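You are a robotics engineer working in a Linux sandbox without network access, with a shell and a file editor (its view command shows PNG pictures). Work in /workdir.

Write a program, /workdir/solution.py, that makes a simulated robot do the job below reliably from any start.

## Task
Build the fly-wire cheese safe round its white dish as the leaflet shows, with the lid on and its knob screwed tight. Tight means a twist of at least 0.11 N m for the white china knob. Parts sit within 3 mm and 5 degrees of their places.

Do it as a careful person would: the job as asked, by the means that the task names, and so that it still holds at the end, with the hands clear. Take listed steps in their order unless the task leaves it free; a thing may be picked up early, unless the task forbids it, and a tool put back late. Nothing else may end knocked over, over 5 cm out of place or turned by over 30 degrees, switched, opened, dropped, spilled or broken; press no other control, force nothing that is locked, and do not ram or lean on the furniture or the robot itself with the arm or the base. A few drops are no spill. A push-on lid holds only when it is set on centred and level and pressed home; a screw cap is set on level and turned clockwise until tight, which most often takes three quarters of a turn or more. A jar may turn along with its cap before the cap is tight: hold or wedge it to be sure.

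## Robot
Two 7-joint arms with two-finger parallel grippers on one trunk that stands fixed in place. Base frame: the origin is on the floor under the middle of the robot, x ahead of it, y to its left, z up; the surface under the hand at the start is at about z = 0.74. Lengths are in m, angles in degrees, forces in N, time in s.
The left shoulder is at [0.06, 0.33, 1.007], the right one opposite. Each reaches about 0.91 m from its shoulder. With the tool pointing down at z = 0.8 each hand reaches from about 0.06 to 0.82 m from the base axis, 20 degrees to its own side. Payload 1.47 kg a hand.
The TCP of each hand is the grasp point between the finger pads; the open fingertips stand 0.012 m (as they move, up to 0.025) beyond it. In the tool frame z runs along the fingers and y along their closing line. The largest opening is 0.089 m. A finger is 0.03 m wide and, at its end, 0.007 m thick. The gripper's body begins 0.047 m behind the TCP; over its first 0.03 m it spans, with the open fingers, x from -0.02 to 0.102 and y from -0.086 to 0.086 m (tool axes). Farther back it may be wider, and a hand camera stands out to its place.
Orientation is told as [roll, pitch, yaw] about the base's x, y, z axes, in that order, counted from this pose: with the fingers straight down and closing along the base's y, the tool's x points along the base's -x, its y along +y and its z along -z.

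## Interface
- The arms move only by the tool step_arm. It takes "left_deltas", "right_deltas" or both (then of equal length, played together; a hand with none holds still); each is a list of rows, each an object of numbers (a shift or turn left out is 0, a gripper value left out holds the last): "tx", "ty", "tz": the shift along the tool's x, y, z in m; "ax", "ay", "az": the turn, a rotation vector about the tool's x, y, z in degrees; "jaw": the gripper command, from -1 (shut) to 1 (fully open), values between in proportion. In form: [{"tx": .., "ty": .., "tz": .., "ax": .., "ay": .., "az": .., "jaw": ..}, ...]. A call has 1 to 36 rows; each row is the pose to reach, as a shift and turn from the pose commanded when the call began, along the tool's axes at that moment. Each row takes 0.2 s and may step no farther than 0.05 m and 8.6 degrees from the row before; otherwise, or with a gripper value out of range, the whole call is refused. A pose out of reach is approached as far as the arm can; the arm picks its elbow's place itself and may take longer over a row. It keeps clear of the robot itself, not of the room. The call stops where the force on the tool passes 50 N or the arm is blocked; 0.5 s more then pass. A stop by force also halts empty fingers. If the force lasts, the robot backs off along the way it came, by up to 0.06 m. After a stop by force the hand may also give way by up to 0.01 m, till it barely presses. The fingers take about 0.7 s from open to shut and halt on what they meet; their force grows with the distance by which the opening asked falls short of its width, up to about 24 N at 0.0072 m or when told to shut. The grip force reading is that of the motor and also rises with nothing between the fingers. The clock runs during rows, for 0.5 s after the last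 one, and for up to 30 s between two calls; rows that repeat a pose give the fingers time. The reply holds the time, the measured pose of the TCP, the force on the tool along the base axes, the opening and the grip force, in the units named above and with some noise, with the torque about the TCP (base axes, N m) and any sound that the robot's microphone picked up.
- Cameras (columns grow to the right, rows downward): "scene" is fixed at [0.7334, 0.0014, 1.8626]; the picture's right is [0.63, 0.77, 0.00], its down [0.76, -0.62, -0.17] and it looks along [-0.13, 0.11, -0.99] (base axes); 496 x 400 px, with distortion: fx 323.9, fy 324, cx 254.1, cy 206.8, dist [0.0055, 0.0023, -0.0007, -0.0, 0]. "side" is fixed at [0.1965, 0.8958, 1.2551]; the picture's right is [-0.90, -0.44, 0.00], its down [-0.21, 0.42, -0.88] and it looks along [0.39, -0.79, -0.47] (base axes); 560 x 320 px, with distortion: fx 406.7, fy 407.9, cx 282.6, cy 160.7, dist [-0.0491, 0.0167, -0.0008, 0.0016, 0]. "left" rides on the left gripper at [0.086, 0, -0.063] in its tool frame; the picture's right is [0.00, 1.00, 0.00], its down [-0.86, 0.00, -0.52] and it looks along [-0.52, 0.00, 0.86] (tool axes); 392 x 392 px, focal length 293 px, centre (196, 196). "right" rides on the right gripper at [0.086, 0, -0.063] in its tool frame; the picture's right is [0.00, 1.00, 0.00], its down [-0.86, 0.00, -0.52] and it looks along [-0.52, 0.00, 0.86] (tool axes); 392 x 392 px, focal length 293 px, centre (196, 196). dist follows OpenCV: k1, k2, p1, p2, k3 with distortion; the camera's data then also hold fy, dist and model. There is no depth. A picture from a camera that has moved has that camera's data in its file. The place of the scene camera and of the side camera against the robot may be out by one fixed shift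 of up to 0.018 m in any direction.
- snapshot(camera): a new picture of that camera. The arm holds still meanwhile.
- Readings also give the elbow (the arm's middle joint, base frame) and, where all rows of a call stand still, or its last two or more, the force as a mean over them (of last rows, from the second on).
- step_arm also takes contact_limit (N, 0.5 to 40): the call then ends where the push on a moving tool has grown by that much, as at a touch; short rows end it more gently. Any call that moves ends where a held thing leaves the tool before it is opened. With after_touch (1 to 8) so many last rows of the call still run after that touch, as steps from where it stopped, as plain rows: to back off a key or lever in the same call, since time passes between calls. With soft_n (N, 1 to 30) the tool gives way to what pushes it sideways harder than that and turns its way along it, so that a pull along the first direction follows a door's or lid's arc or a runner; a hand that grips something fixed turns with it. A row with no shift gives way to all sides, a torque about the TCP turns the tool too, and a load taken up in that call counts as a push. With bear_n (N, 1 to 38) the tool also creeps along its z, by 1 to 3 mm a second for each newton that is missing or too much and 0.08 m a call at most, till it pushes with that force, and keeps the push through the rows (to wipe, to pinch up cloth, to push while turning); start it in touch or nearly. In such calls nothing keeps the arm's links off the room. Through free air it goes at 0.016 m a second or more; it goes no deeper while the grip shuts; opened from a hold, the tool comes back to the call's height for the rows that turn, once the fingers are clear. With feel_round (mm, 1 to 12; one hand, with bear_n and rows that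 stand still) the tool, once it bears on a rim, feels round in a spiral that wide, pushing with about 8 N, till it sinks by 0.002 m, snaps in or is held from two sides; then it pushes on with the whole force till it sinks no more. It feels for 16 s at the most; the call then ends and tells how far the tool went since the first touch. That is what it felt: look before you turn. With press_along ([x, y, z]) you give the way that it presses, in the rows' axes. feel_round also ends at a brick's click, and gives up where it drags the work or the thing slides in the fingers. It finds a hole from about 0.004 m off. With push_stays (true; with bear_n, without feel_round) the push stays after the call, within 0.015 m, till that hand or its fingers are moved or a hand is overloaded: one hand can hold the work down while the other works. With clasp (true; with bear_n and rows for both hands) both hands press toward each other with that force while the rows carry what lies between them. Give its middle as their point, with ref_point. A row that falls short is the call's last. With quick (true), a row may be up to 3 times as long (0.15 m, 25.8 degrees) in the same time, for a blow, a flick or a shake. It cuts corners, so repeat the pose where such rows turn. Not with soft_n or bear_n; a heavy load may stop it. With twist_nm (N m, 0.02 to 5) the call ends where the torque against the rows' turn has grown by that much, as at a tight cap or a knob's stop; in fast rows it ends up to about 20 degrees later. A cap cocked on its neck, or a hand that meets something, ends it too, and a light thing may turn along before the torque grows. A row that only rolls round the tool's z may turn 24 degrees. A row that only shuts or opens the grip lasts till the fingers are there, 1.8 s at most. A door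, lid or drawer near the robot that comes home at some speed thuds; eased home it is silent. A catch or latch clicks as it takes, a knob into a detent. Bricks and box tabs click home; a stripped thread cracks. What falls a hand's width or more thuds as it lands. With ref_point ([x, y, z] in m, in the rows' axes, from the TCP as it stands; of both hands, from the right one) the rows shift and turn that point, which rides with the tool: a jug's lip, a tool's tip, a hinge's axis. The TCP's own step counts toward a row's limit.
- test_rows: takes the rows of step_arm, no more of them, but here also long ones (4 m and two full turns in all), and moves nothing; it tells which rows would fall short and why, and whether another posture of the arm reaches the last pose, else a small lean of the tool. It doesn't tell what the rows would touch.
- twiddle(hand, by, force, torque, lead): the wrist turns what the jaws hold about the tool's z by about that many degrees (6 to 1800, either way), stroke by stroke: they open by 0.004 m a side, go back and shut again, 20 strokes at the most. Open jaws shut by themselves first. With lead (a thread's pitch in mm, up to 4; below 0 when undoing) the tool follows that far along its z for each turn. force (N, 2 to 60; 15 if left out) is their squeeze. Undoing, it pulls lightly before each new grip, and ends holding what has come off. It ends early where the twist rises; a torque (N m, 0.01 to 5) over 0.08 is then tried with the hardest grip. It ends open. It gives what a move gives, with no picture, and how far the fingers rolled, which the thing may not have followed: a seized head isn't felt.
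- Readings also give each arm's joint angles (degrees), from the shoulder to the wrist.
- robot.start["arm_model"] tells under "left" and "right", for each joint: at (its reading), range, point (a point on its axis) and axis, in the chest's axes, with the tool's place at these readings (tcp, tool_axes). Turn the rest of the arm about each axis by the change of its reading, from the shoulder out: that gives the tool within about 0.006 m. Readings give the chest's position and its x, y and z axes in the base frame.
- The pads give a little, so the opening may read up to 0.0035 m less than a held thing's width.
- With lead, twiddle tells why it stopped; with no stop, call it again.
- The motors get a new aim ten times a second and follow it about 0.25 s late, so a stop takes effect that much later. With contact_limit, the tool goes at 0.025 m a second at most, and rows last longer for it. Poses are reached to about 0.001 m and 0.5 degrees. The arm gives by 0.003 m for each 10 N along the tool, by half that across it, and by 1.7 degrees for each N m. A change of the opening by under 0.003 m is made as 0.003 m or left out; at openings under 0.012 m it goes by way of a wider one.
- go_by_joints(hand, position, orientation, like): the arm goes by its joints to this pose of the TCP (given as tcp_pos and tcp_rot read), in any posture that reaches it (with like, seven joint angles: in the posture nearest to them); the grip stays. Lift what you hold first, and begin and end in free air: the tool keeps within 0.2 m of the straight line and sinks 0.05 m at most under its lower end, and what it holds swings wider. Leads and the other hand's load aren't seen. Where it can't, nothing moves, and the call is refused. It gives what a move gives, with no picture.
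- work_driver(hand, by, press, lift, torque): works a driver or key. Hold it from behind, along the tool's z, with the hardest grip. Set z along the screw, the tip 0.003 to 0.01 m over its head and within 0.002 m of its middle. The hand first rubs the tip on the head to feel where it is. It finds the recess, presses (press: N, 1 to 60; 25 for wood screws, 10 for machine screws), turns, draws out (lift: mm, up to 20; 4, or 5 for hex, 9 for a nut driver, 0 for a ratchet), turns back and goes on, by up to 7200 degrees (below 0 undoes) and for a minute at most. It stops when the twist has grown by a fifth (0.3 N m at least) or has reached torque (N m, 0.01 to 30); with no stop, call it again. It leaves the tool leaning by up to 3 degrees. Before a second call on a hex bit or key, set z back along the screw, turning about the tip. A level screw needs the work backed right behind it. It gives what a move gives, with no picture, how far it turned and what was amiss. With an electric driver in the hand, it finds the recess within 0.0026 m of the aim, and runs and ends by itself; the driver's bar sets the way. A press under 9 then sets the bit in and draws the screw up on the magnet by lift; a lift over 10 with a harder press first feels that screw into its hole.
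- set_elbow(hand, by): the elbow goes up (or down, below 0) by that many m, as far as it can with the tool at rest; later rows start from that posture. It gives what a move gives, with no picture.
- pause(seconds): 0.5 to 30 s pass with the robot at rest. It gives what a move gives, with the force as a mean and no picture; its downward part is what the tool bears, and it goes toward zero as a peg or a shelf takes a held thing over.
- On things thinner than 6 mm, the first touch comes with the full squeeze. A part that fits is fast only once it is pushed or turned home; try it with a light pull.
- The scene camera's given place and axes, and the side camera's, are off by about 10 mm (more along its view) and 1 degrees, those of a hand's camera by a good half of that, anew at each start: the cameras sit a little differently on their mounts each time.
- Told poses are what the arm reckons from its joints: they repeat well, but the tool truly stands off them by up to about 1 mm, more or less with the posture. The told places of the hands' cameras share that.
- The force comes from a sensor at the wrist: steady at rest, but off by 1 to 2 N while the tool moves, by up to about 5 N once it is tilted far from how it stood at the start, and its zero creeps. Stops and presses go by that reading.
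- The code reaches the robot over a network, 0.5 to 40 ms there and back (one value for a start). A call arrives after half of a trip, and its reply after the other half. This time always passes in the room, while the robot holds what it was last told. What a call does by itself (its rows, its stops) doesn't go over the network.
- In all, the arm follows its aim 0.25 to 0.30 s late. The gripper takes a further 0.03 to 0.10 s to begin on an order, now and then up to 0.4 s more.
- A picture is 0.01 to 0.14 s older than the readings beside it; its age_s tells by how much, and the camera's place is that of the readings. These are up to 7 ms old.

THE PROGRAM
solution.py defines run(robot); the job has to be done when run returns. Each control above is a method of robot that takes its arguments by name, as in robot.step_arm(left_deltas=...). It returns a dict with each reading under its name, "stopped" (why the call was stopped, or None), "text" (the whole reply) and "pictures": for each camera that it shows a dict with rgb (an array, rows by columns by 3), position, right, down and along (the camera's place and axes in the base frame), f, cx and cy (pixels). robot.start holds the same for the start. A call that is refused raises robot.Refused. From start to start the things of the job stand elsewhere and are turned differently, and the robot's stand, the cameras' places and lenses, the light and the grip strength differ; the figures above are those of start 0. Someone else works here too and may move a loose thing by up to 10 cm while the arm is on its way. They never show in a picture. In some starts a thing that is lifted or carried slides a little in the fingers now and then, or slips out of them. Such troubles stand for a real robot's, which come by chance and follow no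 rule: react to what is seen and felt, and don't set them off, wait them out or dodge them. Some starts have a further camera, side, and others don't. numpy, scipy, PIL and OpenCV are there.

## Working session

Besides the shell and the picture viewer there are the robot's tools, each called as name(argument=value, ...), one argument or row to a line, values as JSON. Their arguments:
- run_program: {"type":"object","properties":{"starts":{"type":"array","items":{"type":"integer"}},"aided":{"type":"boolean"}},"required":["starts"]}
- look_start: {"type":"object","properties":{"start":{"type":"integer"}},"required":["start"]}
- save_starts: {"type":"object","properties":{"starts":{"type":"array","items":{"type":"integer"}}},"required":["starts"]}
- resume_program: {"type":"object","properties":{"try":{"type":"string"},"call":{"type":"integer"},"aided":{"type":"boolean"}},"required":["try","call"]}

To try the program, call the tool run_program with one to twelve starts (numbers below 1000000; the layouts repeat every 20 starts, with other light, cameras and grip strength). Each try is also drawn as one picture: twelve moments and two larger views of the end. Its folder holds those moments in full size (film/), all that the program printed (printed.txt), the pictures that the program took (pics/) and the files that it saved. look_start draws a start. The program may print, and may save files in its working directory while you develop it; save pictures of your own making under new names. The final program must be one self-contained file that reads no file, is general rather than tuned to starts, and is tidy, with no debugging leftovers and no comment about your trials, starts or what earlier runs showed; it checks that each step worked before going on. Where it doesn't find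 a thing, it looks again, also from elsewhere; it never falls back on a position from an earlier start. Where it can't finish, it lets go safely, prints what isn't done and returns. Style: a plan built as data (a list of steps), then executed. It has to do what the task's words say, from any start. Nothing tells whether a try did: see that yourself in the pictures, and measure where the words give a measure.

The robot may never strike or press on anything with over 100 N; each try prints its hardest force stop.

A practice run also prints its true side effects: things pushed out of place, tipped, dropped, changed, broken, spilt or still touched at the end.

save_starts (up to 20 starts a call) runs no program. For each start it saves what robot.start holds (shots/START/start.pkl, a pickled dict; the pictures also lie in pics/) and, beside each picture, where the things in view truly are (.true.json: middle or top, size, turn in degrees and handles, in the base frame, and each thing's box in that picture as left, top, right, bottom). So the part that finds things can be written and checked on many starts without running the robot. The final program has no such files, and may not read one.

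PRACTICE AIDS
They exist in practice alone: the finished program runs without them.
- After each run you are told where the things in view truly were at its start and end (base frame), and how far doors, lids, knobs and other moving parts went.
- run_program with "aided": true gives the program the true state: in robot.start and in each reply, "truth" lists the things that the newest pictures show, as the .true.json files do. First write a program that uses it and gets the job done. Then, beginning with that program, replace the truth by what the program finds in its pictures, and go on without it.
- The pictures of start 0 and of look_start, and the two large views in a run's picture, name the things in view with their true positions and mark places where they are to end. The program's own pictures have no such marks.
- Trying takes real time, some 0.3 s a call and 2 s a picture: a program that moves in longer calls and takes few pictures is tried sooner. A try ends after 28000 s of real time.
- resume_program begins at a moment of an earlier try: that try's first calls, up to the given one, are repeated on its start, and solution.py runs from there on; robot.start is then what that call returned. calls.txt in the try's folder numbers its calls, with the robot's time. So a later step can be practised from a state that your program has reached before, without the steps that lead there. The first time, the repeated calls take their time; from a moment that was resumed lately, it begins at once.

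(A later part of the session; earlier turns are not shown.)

```bash
cd /workdir; cat src/55_parts.py src/80_skills.py
```

```text
# ----------------------------------------------------------------------------- how parts are held

class Handling:
    """How a kind of part is gripped and where it belongs.

    `pinches` are the tool's poses, in the part's frame, at the point that the pads close on; the TCP is
    `depth` behind it. The tool may take `tilts` about its closing line, each with a shift of that point;
    those listed as `upright` hold it nearest to upright when the part stands.
    The jaws come `opening` wide and read `width` on the part, which may then sit off by `slack`.
    Where the part turns as the jaws close on it, the pinches end as those in `shut`.
    Its `seats` are poses on the part of kind `holder`, at any of its `turns`; it meets them `entry` above.
    """

    def __init__(self, pinches, depth, tilts, opening, width, slack, holder=None, seats=(), entry=0.0, turns=(0,),
                 upright=(0,), shut=None):
        self.depth, self.opening, self.width, self.slack = depth, opening, width, np.array(slack)
        self.holder, self.seats, self.entry = holder, list(seats), entry
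        self.turns = np.array([pose(yaw=yaw) for yaw in turns])
        ways = [pose(yaw=flip) @ pose(*tilts[tilt], pitch=tilt) @ pose(z=-depth) for flip in (0, 180) for tilt in tilts]
        self.grips, self.holds = (np.array([pinch @ way for pinch, way in product(some, ways)])
                                  for some in (pinches, shut or pinches))
        tilts = np.resize(list(tilts), len(self.grips))
        self.upright = np.isin(tilts, upright)
        # A tilt that brings the camera over the part shows less of it.
        self.costs = (tilts / 25) ** 2 + np.maximum(tilts, 0) / 12
        self.costs += [apart(grip, hold)[1] / 15 for grip, hold in zip(self.grips, self.holds)]


def about(pinch, step, end=360):
    """A pinch turned about the part's upright axis."""
    return [pose(yaw=yaw) @ pinch @ DOWN for yaw in range(0, end, step)]


def both_ways(rises):
    """Tilts to either side, each with the rise that keeps the finger's corner clear."""
    return {sign * tilt: (0, 0, -rise) for tilt, rise in rises.items() for sign in (1, -1)}


def under_edge(slope, aside):
    """Pinches on a lying panel's long edges, sloping down against its face and set `aside` from its middle."""
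    return about(pose(0, -PANEL_HEIGHT / 2, 0.003, roll=90 - slope) @ pose(y=aside), 180)


SLOPES = (0, 18, 34, 48)
QUARTERS, ANY_WAY, STRAIGHT = range(0, 360, 90), range(0, 360, 30), {0: (0, 0, 0)}
HANDLING = {
    "base": Handling(about(pose(0, -0.0583, 0.0167), 90), 0.0213, STRAIGHT, 0.075, 0.0597, [0] * 6),
    "dish": Handling(about(pose(0, -0.0415, 0.017, roll=20), 20), 0.0253, STRAIGHT, 0.022, 0.0072,
                     [0.002, 0.001, 0.003, 2, 2, 3], "base", [pose(z=BASE_TOP - RECESS_DEPTH)], RECESS_DEPTH, ANY_WAY),
    "post": Handling(about(pose(z=0.094), 90, 180), 0.006, both_ways({0: 0, 20: 0, 35: 0}), 0.035, 0.02,
                     [0.0005, 0.0002, 0.003, 0.3, 2, 0.3],
                     "base", [pose(yaw=yaw) @ pose(-PITCH, -PITCH, BASE_TOP) for yaw in QUARTERS], TENON),
    "lying_post": Handling([pose(x, 0, 0.01) @ DOWN for x in (-0.04, -0.02, 0, 0.02, 0.04)], 0.018,
                           both_ways({0: 0, 22: 0.004, 45: 0.0075, 58: 0.008}), 0.032, 0.02,
                           [0.003, 0.0002, 0.002, 0.3, 2, 0.5], entry=RACK_ENTRY, upright=(45, 58)),
    "panel": Handling(about(pose(z=0.096), 360), 0.006, {-t: (0.008 + 0.0008 * t, 0, 0) for t in (0, 8, 15, 22, 30)},
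                      0.025, 0.006, [0, 0.0002, 0.003, 0.2, 2, 0.2],
                      "base", [pose(yaw=yaw) @ pose(0, -PITCH, BASE_TOP) for yaw in QUARTERS], POST_LENGTH, (0, 180)),
    "lying_panel": Handling(sum((under_edge(slope, 0.0135) for slope in SLOPES), []), 0.009,
                            {-t: (0.008 + 0.0008 * t, 0, -0.0001 * t) for t in (0, 15, 30)}, 0.04, 0.006,
                            [0.002, 0.0002, 0.003, 0.2, 3, 0.2], entry=RACK_ENTRY, turns=(0, 180),
                            upright=(0, -15, -30), shut=under_edge(0, 0) * len(SLOPES)),
    "frame": Handling(about(pose(0, -0.0725, 0.0075), 90), 0.02, both_ways({0: 0, 20: 0.003}), 0.04, 0.025,
                      [0.001, 0.0003, 0.003, 0.4, 2, 1], "base", [pose(z=BASE_TOP + POST_LENGTH)], PEG, QUARTERS),
    "lid": Handling(about(pose(z=0.0215), 30, 180), 0.02, both_ways({0: 0, 20: 0.004, 30: 0.005}), 0.04, 0.024,
                    [0.0015, 0.0002, 0.003, 2, 2, 0.5], "frame", [pose(z=FRAME_TOP - PLUG)], PLUG, QUARTERS),
    "knob": Handling(about(pose(z=0.019), 30, 180), 0.01, both_ways({0: 0, 20: 0.004, 35: 0.005, 50: 0.006}),
                     0.05, 0.0316, [0.001, 0.0002, 0.003, 0, 2, 1.5],
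                     "lid", [pose(z=BOSS_TOP + 0.0063)], 0.005, ANY_WAY),
}
# ---------------------------------------------------------------------------------------- skills

def drive(scene, arm, joints):
    """Takes an arm to a posture by a clear way, and minds what it holds."""
    if np.abs(arm.joints - joints).max() > 1:
        for posture in route(scene, arm, joints):
            arm.swing(posture)
            check_hold(scene, arm)
            if arm.stopped:
                raise Trouble(f"the {arm.side} arm was stopped on its way")


def park(scene, arm):
    """Takes an arm to where it waits, with the wrist turned so that a load is clear."""
    postures = arm.parking + np.outer((0, 70, -70, 140, -140), np.eye(7)[6])
    drive(scene, arm, postures[np.argmax(np.minimum(scene.gaps(arm, postures), 0.04))])


def travel(scene, arm, tool):
    """Takes an arm to a pose of its tool, with the other arm out of the way."""
    joints, spare = solve(arm.side, tool)
    if spare[0] < 0:
        raise Trouble(f"a place is out of the {arm.side} arm's reach")
    park(scene, scene.other(arm))
    if apart(arm.place, tool)[0] < 0.012 and np.abs(arm.joints - joints[0]).max() < 15:
        arm.slide(tool)
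    else:
        drive(scene, arm, joints[0])


def held(scene, arm):
    return next((thing for thing in scene.things if thing.holder is arm), None)


def lose(thing):
    """Notes that a part has fallen and is to be looked for."""
    thing.put(None, pose(*thing.place[:2, 3], TABLE, yaw_of(thing.place)))
    thing.seat, thing.fallen = None, True


def check_hold(scene, arm):
    thing = held(scene, arm)
    if thing and arm.opening < HANDLING[thing.kind].width - 0.004:
        arm.jaws(HANDLING[thing.kind].opening)
        lose(thing)
        raise Trouble(f"the {thing.kind} has slipped out of the fingers")


def survey_pictures(scene, arm, shift=(0.0, 0.0)):
    out, pictures = np.sign(SHOULDERS[arm.side][1]), []
    if not held(scene, arm):
        arm.jaws(WIDEST)
    for x, y, heading, slant in ((0.6, 0.28, 0, -5), (0.55, 0.05, -90, 0), (0.55, 0.27, 90, 0)):
        view = view_pose(MOUNT, (x + shift[0], (y + shift[1]) * out, TABLE), 0.55, heading * out, slant)
        if scene.gaps(arm, solve(arm.side, view)[0])[0] > 0.01:
            travel(scene, arm, view)
            pictures.append(scene.look(arm))
    return pictures


def survey(scene):
    """Looks over the table with both hands, again from elsewhere if need be, till all things are found."""
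    for shift in ((0.0, 0.0), (-0.1, -0.03), (-0.02, 0.05)):
        views = [survey_pictures(scene, arm, shift) for arm in scene.arms]
        if not scene.calibrated:
            for pictures in views:
                scene.calibrate(pictures)
            scene.search(sum(views, []), roughly=True)
            for pictures in views:
                scene.calibrate(pictures, [scene.one(kind) for kind in ("base", "frame", "lid")])
            scene.calibrated = True
            turn_parking_outward(scene)
        missing = scene.search(sum(views, []))
        if not missing:
            scene.homes = {thing: thing.local for thing in scene.things if thing.holder is None} | scene.homes
            return
    raise Trouble("not found: " + ", ".join(missing))


def turn_parking_outward(scene):
    """Has each arm wait as far to its own side as the wall lets it."""
    for arm in scene.arms:
        postures = np.array([(heading, *PARKING[1:]) for heading in range(-30, 1, 5)], float)
        gaps = Obstacles(scene.room()).gaps(*arm_balls(arm.side, postures, hand_balls(WIDEST)))
        arm.parking = postures[np.argmax(np.minimum(gaps, 0.05))]


def observe(scene, arm, thing):
    """Looks at a thing and measures it with all that it stands together with."""
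    picture, root, doubt = scene.look(arm), thing.root, ASKEW if thing.fallen else ON_TABLE
    if not (scene.confirm([picture], root, doubt) or scene.confirm_piecemeal([picture], root)):
        raise Trouble(f"the {root.kind} is not where it was")
    return picture


def find_grooves(pictures, post):
    """Turns a post's pose by quarter turns till its grooves lie where the pictures are dark."""
    scores = np.zeros(4)
    for picture, i in product(pictures, range(4)):
        side = post.place @ pose(0, 0, POST_LENGTH, QUARTERS[i])
        facing = unit(carry(inverse(side), picture.camera[:3, 3])[:2])[0]
        spots = [(0.01, -0.007), (0.01, -0.003)] if facing > 0.7 else [(0.007, 0), (0.008, 0)]
        points = carry(side, [[(x, y, z) for x, z in spots] for y in (-0.007, 0, 0.007)])
        light = np.log(picture.rgb.astype(np.float32).mean(2) + 3)
        left, middle, right = sample(light, picture.project(points)).mean(1)
        scores[i] += (facing > -0.7) * ((left + right) / 2 - middle - 0.3)
    post.local = post.local @ pose(yaw=QUARTERS[np.argmax(scores + np.roll(scores, -1))])


def take(scene, thing, chooser):
    """Grips a thing as `chooser` proposes, once a close look has shown it to be where it is expected."""
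    how, pictures = HANDLING[thing.kind], []
    for _ in range(5):
        cost, arm, grip = chooser()
        if not np.isfinite(cost):
            raise Trouble(f"no grip was found for the {thing.kind}")
        expected = thing.place
        arm.jaws(how.opening)
        travel(scene, arm, expected @ grip @ pose(z=-VIEW_BACK))
        pictures.append(observe(scene, arm, thing))
        if thing.kind == "post":
            find_grooves(pictures, thing)
        if np.less(apart(expected, thing.place), (0.005, 4)).all():
            break
    else:
        raise Trouble(f"the {thing.kind} keeps showing elsewhere")
    tool = thing.place @ grip
    arm.slide(tool @ pose(z=-0.04))
    if arm.slide(tool, 0.004, contact_limit=8):
        if thing.kind == "lying_panel":
            grip = tip_up(arm, thing, grip)
        arm.jaws(0)
        if abs(arm.opening - how.width) < 0.003:
            return arm, grip
        arm.jaws(how.opening)
    arm.slide(arm.aim @ pose(z=-VIEW_BACK))
    raise Trouble(f"the {thing.kind} was not gripped")


def tip_up(arm, panel, grip):
    """Lifts a lying panel's edge on one finger till the panel slopes as the fingers do; tells the grip on it then."""
    how, start = HANDLING[panel.kind], arm.aim
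    hold = how.holds[np.abs(how.grips - grip).sum((1, 2)).argmin()]
    turn, slope = pose(yaw=180 * (grip[1, 3] > 0)), apart(grip, hold)[1]
    # The far edge is pushed along a little, which keeps the near one on the finger.
    places = [panel.place @ turn @ pose(y=PANEL_HEIGHT / 2 + 0.0002 * angle, roll=-angle) @ pose(y=-PANEL_HEIGHT / 2)
              for angle in np.linspace(0, slope, 7)]
    edges = np.array([carry(place, (0, -PANEL_HEIGHT / 2, 0)) for place in places])
    rest = (places[-1] @ turn @ hold - start)[:3, 3] - (edges[-1] - edges[0])
    for share, edge in zip(np.linspace(0, 1, 7)[1:], edges[1:]):
        arm.slide(shifted(start, edge - edges[0] + share * rest), 0.005, contact_limit=8)
    panel.local, panel.fallen = places[-1], True
    panel.right()
    return inverse(TOPPLED["panel"]) @ turn @ hold


def pick_up(scene, thing, goals, upright=False):
    slack = HANDLING[thing.kind].slack
    arm, grip = take(scene, thing, lambda: choose(scene, thing, goals(), upright))
    miss = inverse(arm.place) @ thing.place @ grip
    thing.put(arm, arm.place @ pose(miss[0, 3], 0, miss[2, 3], pitch=pitch_of(miss)) @ inverse(grip))
    arm.slide(shifted(arm.aim, LIFT * UP), 0.006)
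    check_hold(scene, arm)
    taken = thing.place
    measure_in_hand(scene, scene.look(arm), thing, slack)
    slid = taken[2, 3] - thing.place[2, 3]
    if slid > 0.009 and not thing.rack:
        raise Trouble(f"the {thing.kind} has slid to the fingertips")
    if slid > 0.004:
        arm.slide(shifted(arm.aim, slid * UP), 0.006)


def let_go(arm, thing, holder, place):
    arm.jaws(HANDLING[thing.kind].opening)
    thing.put(holder, place)
    arm.slide(arm.aim @ pose(z=-VIEW_BACK), 0.01)


def measure_in_hand(scene, picture, thing, slack=None):
    """Measures how far a part has slid and swung in the fingers; tells whether it was seen."""
    how = HANDLING[thing.kind]
    pinch = pose(z=how.depth, pitch=pitch_of(-thing.local))
    drops = np.arange(0.006, 0.031 if thing.rack else 0.019, 0.006)
    return scene.confirm([picture], thing, how.slack if slack is None else slack, pinch, drops=drops, sure=0.4)


def find_toe(picture, panel):
    """Swings a held panel's pose till its near lower corner lies where its green ends in the picture."""
    end = np.sign(panel.local[0, 0]) * PANEL_HALF
    hinge, angles = pose(0.85 * end, 0, PANEL_HEIGHT), np.sign(end) * np.arange(6, -6, -0.05)
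    swings = np.array([hinge @ pose(pitch=angle) @ inverse(hinge) for angle in angles])
    toes = np.array([(end, y, BEVEL, 1) for y in (-0.001, 0, 0.001)]) @ (panel.place @ swings).transpose(0, 2, 1)
    pixels = picture.project(toes[..., :3])
    colours = sample(picture.rgb.astype(np.float32), pixels, cv2.INTER_CUBIC).mean(1).clip(0) + 3
    tint = np.log(colours / colours[:, 1:2]) * (1, 0, 0.6)
    unlike = np.linalg.norm(tint - np.median(tint[:20], axis=0), axis=1)
    if unlike.max() > 0.11:
        border = np.argmax(unlike > unlike[np.argmax(unlike > 0.11):][:14].max() / 2)
        rise = np.gradient(sample(picture.colours, pixels, cv2.INTER_CUBIC)[..., 0].mean(1))
        rise *= np.exp(-((np.arange(len(rise)) - border - 2) / 7) ** 2)
        panel.local = panel.local @ swings[rise.argmax() if rise.max() > 0.55 * picture.grain else border]


def line_up(scene, thing, guides, close):
    """Measures, in one picture, a held part and the things that it meets first on the way into its seat."""
    arm, root = thing.holder, guides[0].root
    check_hold(scene, arm)
    picture = scene.look(arm)
    if not (close or scene.confirm([picture], root, ON_TABLE) or scene.confirm([picture], root, ON_TABLE, by=guides)):
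        raise Trouble(f"the {root.kind} is not where it was")
    if not measure_in_hand(scene, picture, thing):
        raise Trouble(f"the {thing.kind} is not seen as it should lie in the fingers")
    if thing.kind == "panel":
        find_toe(picture, thing)
    scene.confirm([picture], root, [0.001, 0.001, 0, 0, 0, 0], by=guides, widths=(0, 1))


def lower(arm, thing, goal, entry):
    """Lowers a held thing till it rests or catches; tells how far above the goal that is."""
    def height():
        return thing.place[2, 3] - goal[2, 3]

    free = arm.torque
    for end, step, limit in ((max(entry - 0.01, -0.008), 0.002, 3), (-0.008, 0.004, 5)):
        for _ in range(3):
            before = height()
            arrived = arm.slide(shifted(arm.aim, (end - before) * UP), step, contact_limit=limit)
            if thing.kind == "panel" and abs((arm.torque - free) @ arm.place[:3, 1]) > 0.16:
                return height()
            if arrived:
                break
            if height() < 0.002 or before - height() < 0.0007:
                return height()
    return height()


def insert(scene, thing, holder, seats, entry):
    """Brings a held part over the easiest of some seats, lines it up by sight, lowers it home and lets go."""
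    arm = thing.holder
    costs = seat_costs(scene, arm, thing, holder.place @ seats, thing.local[None], entry)[:, 0]
    if not np.isfinite(costs.min()):
        raise Trouble(f"the {thing.kind}'s seat is out of reach with this grip")
    local, home, guides = seats[costs.argmin()], min(entry / 2, 0.007), [holder]
    if holder.kind == "base" and thing.kind in ("panel", "frame"):
        guides = [post for post in scene.all("post") if np.linalg.norm((post.local - local)[:2, 3]) < 0.11]

    def over(height):
        return shifted(holder.place @ local, (entry + height) * UP) @ inverse(thing.local)

    for _ in range(4):
        travel(scene, arm, lookout(scene, thing, over(HOVER), guides))
        line_up(scene, thing, guides, close=False)
        for _ in range(3):
            arm.slide(over(0.02), 0.015)
            arm.slide(over(0.005), 0.005, contact_limit=5)
            line_up(scene, thing, guides, close=True)
            if np.less(apart(thing.place, over(0.005) @ thing.local), (0.0025, 1.5)).all():
                break
            arm.slide(shifted(arm.aim, 0.012 * UP))
        arm.slide(over(0.003))
        above = lower(arm, thing, holder.place @ local, entry)
        if above > 0.0025 and thing.name in ("post", "frame", "knob"):
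            arm.bear(8, feel_round=3)
            above = thing.place[2, 3] - (holder.place @ local)[2, 3]
        if above < home:
            return let_go(arm, thing, holder, holder.place @ local)
        arm.slide(shifted(arm.aim, (entry + HOVER - above) * UP), 0.006)
    raise Trouble(f"the {thing.kind} does not go into its seat")


def looks_at(scene, arm, thing):
    """Pictures of a thing: from where the arm is, and then from two other sides."""
    yield scene.look(arm)
    middle, headings = thing.shape.corners(thing.place).mean((0, 1)), np.arange(0, 360, 30)
    views = np.array([view_pose(arm.mount, middle, 0.24, heading, 35) for heading in headings])
    costs = effort(arm, [views], arm.opening, scene.obstacles(arm))
    for _ in range(2):
        if np.isfinite(costs.min()):
            travel(scene, arm, views[costs.argmin()])
            yield scene.look(arm)
            costs[np.cos(np.radians(headings - headings[costs.argmin()])) > 0.6] = np.inf


def check_seated(scene, arm, thing):
    """Measures a part that has just been let go; it has to lie at its seat."""
    local, found = thing.local, None
    for picture in looks_at(scene, arm, thing):
        if scene.confirm([picture], thing.root, ON_TABLE) and scene.confirm([picture], thing, IN_SEAT):
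            found, thing.local = thing.local, local
            if np.less(apart(found, local), (0.003, 4)).all():
                if thing.kind in ("dish", "frame", "lid"):
                    thing.local = pose(*found[:2, 3], local[2, 3], yaw_of(found))
                return
    if found is None:
        lose(thing)
        raise Trouble(f"the {thing.kind} is not in its seat")
    thing.local = found
    raise Trouble(f"the {thing.kind} does not lie as it should")


def set_down(scene, thing, spots):
    """Sets a held part on the table at the first of these spots that its arm can serve."""
    arm, foot = thing.holder, thing.shape.corners(np.eye(4))[..., 2].min()
    for spot in spots:
        goals = spot @ pose(z=-foot) @ HANDLING[thing.kind].turns
        costs = seat_costs(scene, arm, thing, goals, thing.local[None], 0.0)[:, 0]
        if np.isfinite(costs.min()):
            goal = goals[costs.argmin()]
            travel(scene, arm, shifted(goal, HOVER * UP) @ inverse(thing.local))
            measure_in_hand(scene, scene.look(arm), thing)
            arm.slide(shifted(goal, 0.015 * UP) @ inverse(thing.local))
            if lower(arm, thing, goal, 0.0) > 0.008:
                arm.slide(shifted(arm.aim, LIFT * UP), 0.006)
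                raise Trouble(f"something is in the way under the {thing.kind}")
            return let_go(arm, thing, None, goal)
    raise Trouble(f"no free spot was found for the {thing.kind}")


def put_back(scene, thing):
    """Puts a held part into a free slot of its rack, or else on the table near where it lay."""
    if thing.kind in SLOTS:
        insert(scene, thing, thing.rack, free_slots(scene, thing), RACK_ENTRY)
    else:
        set_down(scene, thing, free_spots(scene, thing, scene.homes.get(thing, thing.place)))


def shove(scene, handle, place):
    """Slides what `handle` stands in, or is, to another place on the table."""
    root = handle.root
    arm, _ = take(scene, handle, lambda: shove_grip(scene, handle, place))
    offset = inverse(root.place) @ arm.aim
    if handle is root:
        arm.slide(shifted(arm.aim, 0.003 * UP), 0.002)
    arm.slide(shifted(place, 0.003 * UP * (handle is root)) @ offset, 0.006, 2.0, contact_limit=20)
    root.local = pose(*(arm.place @ inverse(offset))[:2, 3], TABLE, yaw_of(arm.place @ inverse(offset)))
    if handle is root:
        arm.slide(shifted(arm.aim, -0.003 * UP), 0.002)
    let_go(arm, handle, handle.holder, handle.place)
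    observe(scene, arm, root)


def shove_grip(scene, handle, place):
    return choose(scene, handle, [place @ inverse(handle.root.place) @ handle.place], upright=True, sliding=True)
```

```bash
cd /workdir; cat src/60_scene.py src/70_planning.py
```

```text
# --------------------------------------------------------------------------------- what is known

class Thing:
    """A thing and its pose on what holds it: another thing, an arm or, with None, the table."""

    def __init__(self, kind, holder=None, local=None):
        self.kind, self.shape, self.holder, self.local = kind, SHAPES[kind], holder, local
        self.rack, self.seat, self.fallen = holder, None, False

    @property
    def place(self):
        return self.local if self.holder is None else self.holder.place @ self.local

    def put(self, holder, place):
        self.holder, self.local = holder, place if holder is None else inverse(holder.place) @ place
        self.fallen = False

    def become(self, kind):
        self.kind, self.shape = kind, SHAPES[kind]

    def right(self):
        """Takes a toppled part as its upright self again."""
        if self.kind != self.name:
            self.local = self.local @ TOPPLED[self.name]
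            self.become(self.name)

    @property
    def name(self):
        """Its kind when it stands upright."""
        return self.kind.removeprefix("lying_")

    def chain(self):
        """This thing and what bears it, down to an arm or None."""
        return [self] + (self.holder.chain() if isinstance(self.holder, Thing) else [self.holder])

    @property
    def root(self):
        return self.chain()[-2]


def pairs(things, origin=np.eye(4)):
    return [(thing.shape, inverse(origin) @ thing.place) for thing in things]


# What stands on the table, in the order of the search, and the turn after which it looks the same.
KIT = {"base": 90, "frame": 90, "lid": 90, "panel_rack": 180, "post_rack": 180, "leaflet": 36, "dish": 0, "knob": 0}
ON_TABLE = np.array([0.003, 0.003, 0, 1.5, 0, 0])
IN_SEAT = np.array([0.001, 0.001, 0.0015, 1, 1, 1])
IN_RACK = np.array([0.001, 0.0005, 0, 0.5, 1, 3])
ASKEW = np.array([0.0025, 0.0025, 0.003, 2, 2.5, 2.5])


class Scene:
    """The arms, the things and the wall, as far as they are known."""

    def __init__(self, robot):
        self.arms = [Arm(robot, side) for side in ("left", "right")]
        self.things = [Thing(kind) for kind in KIT]
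        for kind, slots in SLOTS.items():
            self.things += [Thing(kind, self.one(kind + "_rack"), slot) for slot in slots]
        self.table, self.wall, self.homes, self.calibrated = None, -1.0, {}, False

    def all(self, kind):
        return [thing for thing in self.things if thing.kind == kind]

    def one(self, kind):
        return self.all(kind)[0]

    def group(self, holder):
        """A thing with all that it bears, or all that an arm holds."""
        return [thing for thing in self.things if holder in thing.chain()]

    def standing(self, without=()):
        return [thing for thing in self.group(None) if thing.root.local is not None and thing not in without]

    def other(self, arm):
        return self.arms[1 - self.arms.index(arm)]

    def room(self):
        """The table and the wall beside it, with the switch on the wall."""
        low, high = np.array(self.table or [(0.2, -1.0), (1.2, 1.0)])
        room = Shape("table").block(*(high - low) / 2 + 0.008, TABLE - 0.5, TABLE - 0.003, *(low + high) / 2)
        room.block(1.5, 0.2, 0, 2, y=self.wall - 0.2).block(1.5, 0.2, 1.08, 1.22, y=self.wall - 0.185)
        return [(room, np.eye(4))]

    def obstacles(self, arm, without=(), more=()):
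        other, body = self.other(arm), Shape("white")
        middles, radii = arm_balls(other.side, other.parking, hand_balls(WIDEST))
        for (x, y, z), radius in zip(middles[0][radii > 0.02], radii[radii > 0.02]):
            body.block(radius, radius, z - radius, z + radius, x, y)
        return Obstacles(pairs(self.standing(without)) + self.room() + [(body, np.eye(4)), *more])

    def riders(self, arm):
        """Balls that fill the hand and what it holds, even if that slides down a little, in the tool's frame."""
        balls = [hand_balls(arm.opening)]
        for (shape, place), sag in product(pairs(self.group(arm), arm.place), (0, 0.01)):
            points = carry(place @ pose(z=-sag), shape.skeleton())
            balls.append(np.c_[points, np.zeros(len(points))])
        return np.concatenate(balls)

    def gaps(self, arm, postures):
        """The least gap between an arm with its load and all else, for rows of joint angles."""
        return self.obstacles(arm).gaps(*arm_balls(arm.side, postures, self.riders(arm)))

    def look(self, arm):
        return Picture(arm.snapshot(), arm, self.group(arm))

    def cover(self, pictures, without):
        return {picture: pairs(self.standing(without)) + picture.hand(without) for picture in pictures}

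    def measure(self, pictures, thing, doubt, pivot=None, search=True, by=None):
        """Fits a thing by moving it about `pivot` (in its holder's frame); it is judged `by` all that it bears."""
        judged, doubt = by or self.group(thing), np.asarray(doubt, float)
        pivot, rest = (thing.local, np.eye(4)) if pivot is None else (pivot, inverse(pivot) @ thing.local)

        def layout(x):
            move = np.zeros(6)
            move[doubt > 0] = x
            thing.local = pivot @ pose(*move) @ rest
            return [(picture, picture.camera, *pair) for pair in pairs(judged) for picture in pictures]

        fit = Fit(layout, doubt[doubt > 0], self.cover(pictures, judged), search)
        layout(fit.x)
        return fit

    def confirm(self, pictures, thing, doubt, pivot=None, by=None, widths=(0, 1, 3), drops=(), sure=0.55):
        """Measures a thing, near its pose, more widely and lower by `drops`; if it is not there, it keeps its pose."""
        start, best, found = thing.local, 0.0, None
        for width, drop in [(width, 0.0) for width in widths] + [(1, drop) for drop in drops]:
            if best < 0.95:
                thing.local = start @ pose(z=-drop)
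                fit = self.measure(pictures, thing, max(width, 1) * np.asarray(doubt), pivot, width > 0, by)
                better = fit.count > 12 and fit.support > best + 0.015 * width + 2 * drop
                if better and (fit.support > sure + 0.015 * width or (width < 2 and fit.nearness > 0.65)):
                    best, found = fit.support, thing.local
        thing.local = start if found is None else found
        return found is not None

    def by_arm(self, pictures, thing):
        """The pictures of the arm that is nearer to a thing, and those of the other."""
        arms = sorted(self.arms, key=lambda arm: np.linalg.norm(SHOULDERS[arm.side] - thing.place[:3, 3]))
        return [[picture for picture in pictures if picture.arm is arm] for arm in arms]

    def confirm_piecemeal(self, pictures, rack):
        """Measures a rack and then each of its parts by itself, as these may lean in their slots."""
        racked = [part for part in self.group(rack) if part.rack is rack]
        if not (racked and self.confirm(pictures, rack, ON_TABLE, by=[rack], widths=(1,), sure=0.7)):
            return False
        for part in racked:
            self.confirm(pictures, part, IN_RACK)
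        return self.confirm(pictures, rack, ON_TABLE)

    def stands(self, pictures, thing):
        """Measures a thing on the table in the pictures of the nearer arm, or else in those of the other."""
        views = self.by_arm(pictures, thing)
        return any(self.confirm(some, thing, ON_TABLE) for some in views) or self.confirm_piecemeal(views[0], thing)

    def search(self, pictures, roughly=False):
        """Measures all that stands on the table, and finds what is not where it was; tells what is missing."""
        roots = [thing for thing in self.things if thing.holder is None and not thing.fallen]
        lost = [root for root in roots if root.local is None or not self.stands(pictures, root)]
        overview = Overview(pictures, pairs(thing for thing in self.standing() if thing.root not in lost))
        if self.table is None:
            self.table = GRID[overview.table].min(0)[:2], GRID[overview.table].max(0)[:2]
            self.wall = self.table[0][1] - 0.012
        missing = []
        for root in lost:
            before, half = root.local, KIT.get(root.kind, 360) / 2
            root.local = np.eye(4)
            yaws = np.arange(-half, half + 1, 3 if root.kind == "leaflet" else 6)
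            yaws += 0 if before is None else yaw_of(before)
            for _, root.local in overview.candidates(pairs(self.group(root)), yaws):
                if roughly or root.kind == "leaflet" or self.stands(pictures, root):
                    overview.leave_out(pairs(self.group(root)))
                    if before is not None and apart(before, root.local)[0] > 0.02:
                        self.homes[root] = root.local
                    break
            else:
                root.local = before
                if any(thing.kind in HANDLING for thing in self.group(root)):
                    missing.append(root.kind)
        return missing + [thing.kind for thing in self.things if thing.fallen and not self.find_fallen(pictures, thing)]

    def sightings(self, pictures, thing):
        """Level poses at which a part's colour and outline show, with and without the things of that colour."""
        half = KIT.get(thing.kind, 360) / 2
        for colours in (("paper", thing.shape.colour), ("paper",)):
            overview = Overview(pictures, pairs(t for t in self.standing([thing]) if t.shape.colour in colours))
            overview.leave_out_floor()
            found = [(score, spot @ pose(z=level)) for level in np.arange(0, 0.16, 0.025) for score, spot in
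                     overview.candidates([(thing.shape, pose(z=level))], np.arange(-half, half + 1, 6))]
            for _, spot in sorted(found, key=lambda candidate: -candidate[0])[:3]:
                yield from [spot, spot @ pose(yaw=180)] if thing.kind == "lying_post" else [spot]

    def best_match(self, pictures, thing):
        """How well, and at which pose, a fallen part fits best; it may lie on other things or lean on them."""
        others, points, spots = self.standing([thing]), thing.shape.skeleton(), list(self.sightings(pictures, thing))
        slotted = thing.rack if thing.kind in SLOTS else None
        around = Obstacles(pairs(other for other in others if other is not slotted) + self.room())
        alike = Obstacles(pairs(other for other in others if other.shape.colour == thing.shape.colour))
        best, found = 0.0, thing.local
        for leans, lowest in (([(0, 0)], 0.0), (product((20, 40), range(0, 360, 45)), -0.15)):
            rises = np.arange(lowest, 0.2, 0.004)[:, None] * UP
            for (lean, heading), spot in product(leans, spots if best < 0.8 else []):
                start = spot @ pose(yaw=heading, pitch=lean) @ pose(yaw=-heading) @ pose(*-points.mean(0))
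                clear = around.gaps(carry(start, points) + rises[:, None], 0) > 0
                thing.local = shifted(start, rises[clear.argmax()])
                for doubt in (2 * ASKEW, ASKEW):
                    fit = self.measure(self.by_arm(pictures, thing)[0], thing, doubt)
                placed = carry(thing.local, points)[None]
                possible = around.gaps(placed, 0)[0] > -0.008 and alike.gaps(placed.mean(1)[None], 0)[0] > 0.001
                if possible and fit.count > 30 and fit.support > max(best, 0.65):
                    best, found = fit.support, thing.local
        thing.local = found
        return best, found

    def find_fallen(self, pictures, thing):
        """Looks for a fallen part, toppled or upright; tells if it is found."""
        matches = []
        for kind in ["lying_" + thing.name] * (thing.name in TOPPLED) + [thing.name]:
            if all(support < 0.88 for support, *_ in matches):
                thing.become(kind)
                matches.append((*self.best_match(pictures, thing), kind))
        support, thing.local, kind = max(matches, key=lambda match: match[0])
        thing.become(kind)
        gap = Obstacles(pairs(self.standing([thing]))).gaps(carry(thing.local, thing.shape.skeleton())[None], 0)[0]
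        if support and gap > 0.005 and thing.local[2, 3] < TABLE + 0.008:
            thing.put(None, pose(*thing.local[:2, 3], TABLE, yaw_of(thing.local)))
            return self.stands(pictures, thing)
        return support > 0

    def calibrate(self, pictures, things=()):
        """Finds a camera's place on its tool from its pictures of the fingers and of flat things on the table."""
        arm, best = pictures[0].arm, None
        starts = [MOUNT @ pose(*shift) for shift in product((0, -0.006, 0.006), (0, -0.006, 0.006), (0, -0.008, 0.008))]
        doubt = [0.001, 0.001, 0.001] if things else [0.003, 0.003, 0.005]
        for start in [arm.mount] * 3 if things else starts:
            def layout(x):
                moved = [(thing.shape, thing.place @ pose(dx, dy, 0, yaw))
                         for thing, (dx, dy, yaw) in zip(things, x[6:].reshape(-1, 3))]
                return [(picture, picture.tool @ start @ pose(*x[:6]), *pair)
                        for picture in pictures for pair in moved + [(picture.fingers, picture.tool)]]

            fit = Fit(layout, doubt + [0.4] * 3 + [0.003, 0.003, 2] * len(things), self.cover(pictures, things))
            if best is None or fit.merit > best.merit:
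                best, arm.mount = fit, start @ pose(*fit.x[:6])
            if best.support > 0.85:
                return
            doubt = [2 * entry for entry in doubt] if things else doubt
        if best.support < 0.7:
            raise Trouble(f"the {arm.side} camera's pictures do not fit")
# -------------------------------------------------------------------------------- grips and ways

VIEW_BACK, HOVER, LIFT = 0.055, 0.025, 0.035
LEAST_GAP, LEAST_SPARE = 0.004, 0.006


def effort(arm, stages, opening=0.0, obstacles=None):
    """The cost of each option, given as a row of the tool's poses; infinite if out of reach or in the way."""
    stages = np.stack(stages, -3)
    joints, spare = solve(arm.side, stages)
    cost = np.where(spare > LEAST_SPARE, strain(joints, spare), np.inf).reshape(-1, stages.shape[-3]).max(1)
    joints = joints.reshape(len(cost), -1, 7)
    cost[np.ptp(joints, axis=1).max(1) > 60] = np.inf
    able = np.isfinite(cost)
    if obstacles is not None and able.any():
        gaps = obstacles.gaps(*arm_balls(arm.side, joints[able].reshape(-1, 7), hand_balls(opening)))
        gaps = gaps.reshape(able.sum(), -1).min(1)
        cost[able] += np.where(gaps > LEAST_GAP, np.maximum(0.02 - gaps, 0) / 0.01, np.inf)
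    return cost.reshape(stages.shape[:-3])


def grip_costs(scene, arm, thing, gone=(), more=()):
    """The cost of taking a thing by each of its grips, with some things gone and some more in the way."""
    how = HANDLING[thing.kind]
    tools = thing.place @ how.grips
    stages = [tools @ pose(z=-VIEW_BACK), tools, pose(z=LIFT) @ tools]
    return effort(arm, stages, how.opening, scene.obstacles(arm, [thing, *gone], more)) + how.costs


def seat_costs(scene, arm, thing, goals, locals_, entry):
    """The cost of setting a thing on each goal (rows) from each of its poses in the hand (columns)."""
    how = HANDLING[thing.kind]
    tools = pose(z=0.003) @ np.asarray(goals)[:, None] @ np.linalg.inv(locals_)
    stages = [pose(z=entry + HOVER) @ tools, tools, tools @ pose(z=-VIEW_BACK)]
    return effort(arm, stages, how.opening, scene.obstacles(arm, [thing]))


def choose(scene, thing, goals, upright=False, sliding=False):
    """The cost, arm and grip of the easiest way to bring a thing to one of the goals."""
    how, options = HANDLING[thing.kind], []
    for arm in scene.arms:
        costs = np.where(upright & ~how.upright, np.inf, grip_costs(scene, arm, thing))
        able = np.isfinite(costs)
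        if able.any() and sliding:
            tools = [place @ how.grips[able] for place in between(thing.place, goals[0], (0, 0.5, 1))]
            costs[able] += effort(arm, tools, how.opening, scene.obstacles(arm, scene.group(thing.root)))
        elif able.any():
            costs[able] += seat_costs(scene, arm, thing, goals, np.linalg.inv(how.holds[able]), how.entry).min(0)
        options.append((costs.min(), arm, how.grips[costs.argmin()]))
    return min(options, key=lambda option: option[0])


def lookout(scene, thing, tool, guides):
    """A pose at or somewhat above `tool` from which the camera sees enough of the guides past a held part."""
    arm, turn = thing.holder, pose(yaw=yaw_of(tool))
    shifts = carry(turn, [(0, 0, 0), *product((0, -0.02, 0.02, -0.04, 0.04), (0, -0.03, 0.03), (0.025, 0.06, 0.1))])
    tools = np.array([shifted(tool, shift) for shift in shifts])
    costs = effort(arm, [tools], arm.opening, scene.obstacles(arm)) + np.linalg.norm(shifts, axis=1) / 0.04
    costs[scene.gaps(arm, solve(arm.side, tools)[0]) < 0] = np.inf
    for i in np.flatnonzero(np.isfinite(costs)):
        camera, sight = tools[i] @ arm.mount, np.zeros((2, 2))
        cover = pairs(scene.standing()) + [(finger_shape(arm.opening), tools[i]), (thing.shape, tools[i] @ thing.local)]
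        for shape, place in pairs(guides):
            points, ways = shape.outline(carry(inverse(place), camera[:3, 3]), FOCAL)
            points, ways = carry(place, points), ways @ place[:3, :3].T
            seen = carry(inverse(camera), points)
            shown = (np.abs(seen[:, :2]) < 0.62 * seen[:, 2:]).all(1) & ~hidden(points, camera[:3, 3], cover)
            normals = unit(np.cross(ways, points - camera[:3, 3]))[shown, :2]
            sight += normals.T @ normals
        costs[i] += 20 / (np.linalg.eigvalsh(sight)[0] + 1)
    return tools[costs.argmin()]


def route(scene, arm, goal):
    """Postures by way of which the arm gets to a posture, clear of everything and, with a load, low."""
    obstacles, riders, loaded = scene.obstacles(arm), scene.riders(arm), bool(scene.group(arm))
    ends = np.array([arm.joints, goal])
    tools, end_gaps = link_frames(arm.side, ends)[-1], scene.gaps(arm, ends)
    if end_gaps[1] < -0.003:
        raise Trouble(f"there is no room where the {arm.side} arm is to go")

    @cache
    def crowding(a, b):
        joints = np.linspace(a, b, 3 + int((np.abs(np.subtract(b, a)) * (1, 1, 1, 1, 0.5, 0.5, 0.3)).max() / 1.5))
        gaps = obstacles.gaps(*arm_balls(arm.side, joints, riders))
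        off = np.linalg.norm(link_frames(arm.side, joints)[-1][:, None, :3, 3] - tools[:, :3, 3], axis=2)
        wanted = np.minimum(0.04, (end_gaps + 0.3 * off).min(1))
        clear = (gaps > np.minimum(0.008, (end_gaps - 0.002 + 0.1 * off).min(1))).all()
        return 200 * np.maximum(wanted - gaps, 0).max() if clear else np.inf

    def length(way):
        points = link_frames(arm.side, way)[-1][:, :3, 3]
        heights = (points[1:, 2] + points[:-1, 2]) / 2 - TABLE
        return len(way) + loaded * 100 * np.linalg.norm(np.diff(points, axis=0), axis=1) @ heights

    def above(tool):
        rises = (np.arange(0.82, 1.2, 0.025) if loaded else np.arange(0.88, 1.2, 0.06)) - tool[2, 3]
        postures = [solve(arm.side, raised(arm.side, tool, rise)) for rise in rises[rises > 0.02]]
        return [[]] + [[tuple(joints[0])] for joints, spare in postures if spare[0] > 0]

    best_cost, best = np.inf, None
    for aside in ((0, 0, 0), (-0.04, 0, 0), (0, 0.04, 0), (0, -0.04, 0), (0.04, 0, 0)):
        choices = product(([], [PARKING]), *(above(shifted(tool, aside)) for tool in tools))
        ways = [[tuple(ends[0]), *up, *middle, *down, tuple(ends[1])] for middle, up, down in choices]
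        for cost, way in sorted(zip(map(length, ways), ways), key=lambda option: option[0]):
            for a, b in zip(way, way[1:]):
                cost += crowding(a, b) if cost < best_cost else 0
            if cost < best_cost:
                best_cost, best = cost, way
        if best is not None:
            return np.array(best[1:])
    raise Trouble(f"no clear way was found for the {arm.side} arm")


def room_for(scene, thing, places, around):
    """The gap between a thing at each of these places and the table's edge or the (shape, pose) pairs around."""
    hx, hy, _ = thing.shape.corners(np.eye(4)).max((0, 1))
    footprint = np.array(list(product(spread(-hx, hx, 0.02), spread(-hy, hy, 0.02), [0.008])))
    points = footprint @ places[:, :3, :3].transpose(0, 2, 1) + places[:, None, :3, 3]
    edge = np.minimum(points[..., :2] - scene.table[0], scene.table[1] - points[..., :2]).min((1, 2))
    return np.minimum(Obstacles(around).gaps(points, 0.0), edge + 0.005)


def free_spots(scene, thing, near, reserved=()):
    """Places on the table with room for a part and well within reach, the best ones first."""
    yaws, step = (range(0, 360, 45), 0.03) if thing.kind == "lying_post" else ([yaw_of(near)], 0.012)
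    spots = np.array([pose(x, y, TABLE, yaw) for x, y, yaw in product(*map(spread, *scene.table, (step, step)), yaws)])
    reach = np.min([np.linalg.norm(spots[:, :2, 3] - at[:2], axis=1) for at in SHOULDERS.values()], 0)
    gaps = room_for(scene, thing, spots, pairs(scene.standing([thing])) + list(reserved))
    costs = np.linalg.norm((spots - near)[:, :2, 3], axis=1) / 0.2 + np.maximum(np.abs(reach - 0.5) - 0.1, 0) / 0.03
    costs += np.where(gaps > 0.007, np.maximum(0.06 - gaps, 0) / 0.02 + 0.02 / np.maximum(gaps, 0.007), np.inf)
    return spots[np.argsort(costs)[:min(120, np.isfinite(costs).sum())]]


def ease_of_building(scene, places):
    """The cost of reaching all seats that are still free, with the base at each of these places."""
    total, offsets = np.zeros(len(places)), {"base": np.eye(4)}
    for kind, how in HANDLING.items():
        loose = [thing for thing in scene.all(kind) if thing.seat is None]
        if how.seats:
            offsets[kind] = offsets[how.holder] @ how.seats[0]
        if how.seats and loose:
            side = min(SHOULDERS, key=lambda side: np.linalg.norm(SHOULDERS[side] - loose[0].place[:3, 3]))
            usable = how.upright | (kind != "knob")
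            for seat in free_seats(scene, kind):
                goals = pose(z=how.entry + HOVER) @ places @ offsets[how.holder] @ how.seats[seat]
                joints, spare = solve(side, goals[:, None] @ how.grips[usable])
                costs = np.where(spare > LEAST_SPARE + 0.004, strain(joints, spare), 30).reshape(len(places), -1)
                total += (costs + how.costs[usable]).min(1)
    return total


def ease_of_fetching(scene, place, gone):
    """The cost of taking each part in its turn, past the safe as it will stand at this place."""
    total, gone, safe = 0.0, [scene.one("base"), scene.one("dish"), *gone], [(SHAPES["safe"], place)]
    for kind in ("post", "panel", "frame", "lid", "knob"):
        for thing in nearest_first([thing for thing in scene.all(kind) if thing not in gone]):
            total += min(12, *(grip_costs(scene, arm, thing, gone, safe).min() for arm in scene.arms))
            gone.append(thing)
    return total


def nearest_first(things):
    return sorted(things, key=lambda thing: min(np.linalg.norm(at - thing.place[:3, 3]) for at in SHOULDERS.values()))


def free_seats(scene, kind):
    return [i for i in range(len(HANDLING[kind].seats)) if all(thing.seat != i for thing in scene.all(kind))]


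def free_slots(scene, thing):
    """The poses in which a part can be stood in its rack."""
    taken = [other.local for other in scene.things if other.holder is thing.rack]
    slots = [slot for slot in SLOTS[thing.name] if all(apart(slot, other)[0] > 0.01 for other in taken)]
    upright = np.array([slot @ pose(yaw=yaw) for slot in slots for yaw in QUARTERS[::1 + (thing.name == "panel")]])
    if thing.kind == thing.name:
        return upright
    return np.concatenate([upright @ inverse(TOPPLED[thing.name]) @ turn for turn in HANDLING[thing.kind].turns])


def slides(scene, thing, shifts, yaws, movable=()):
    """Places that a thing can slide to in a straight line, with their costs and the movable things in the way."""
    moves = np.array([(x, y, yaw) for x, y, yaw in product(shifts, shifts, yaws)])
    ways = np.array([[shifted(thing.place @ pose(yaw=share * yaw), (share * x, share * y, 0)) for x, y, yaw in moves]
                     for share in np.linspace(0, 1, 5)])

    def crowding(things):
        gaps = np.array([room_for(scene, thing, places, pairs(things)) for places in ways])
        clear = (gaps > np.minimum(0.012, gaps[0] - 0.001)).all(0)
        return np.where(clear, np.maximum(0.04 - gaps[-1], 0) / 0.02, np.inf)

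    costs = np.hypot(*moves.T[:2]) / 0.05 + np.abs(moves[:, 2]) / 20 + 3 * np.any(moves, axis=1)
    costs += crowding(scene.standing([*scene.group(thing), *movable]))
    ways, costs = ways[:, np.isfinite(costs)], costs[np.isfinite(costs)]
    hindrances = np.array([crowding([other]) for other in movable]).reshape(-1, len(costs))
    in_the_way = [[other for other, cost in zip(movable, column) if cost == np.inf] for column in hindrances.T]
    return ways[-1], costs + np.minimum(hindrances, 4).sum(0), in_the_way
```

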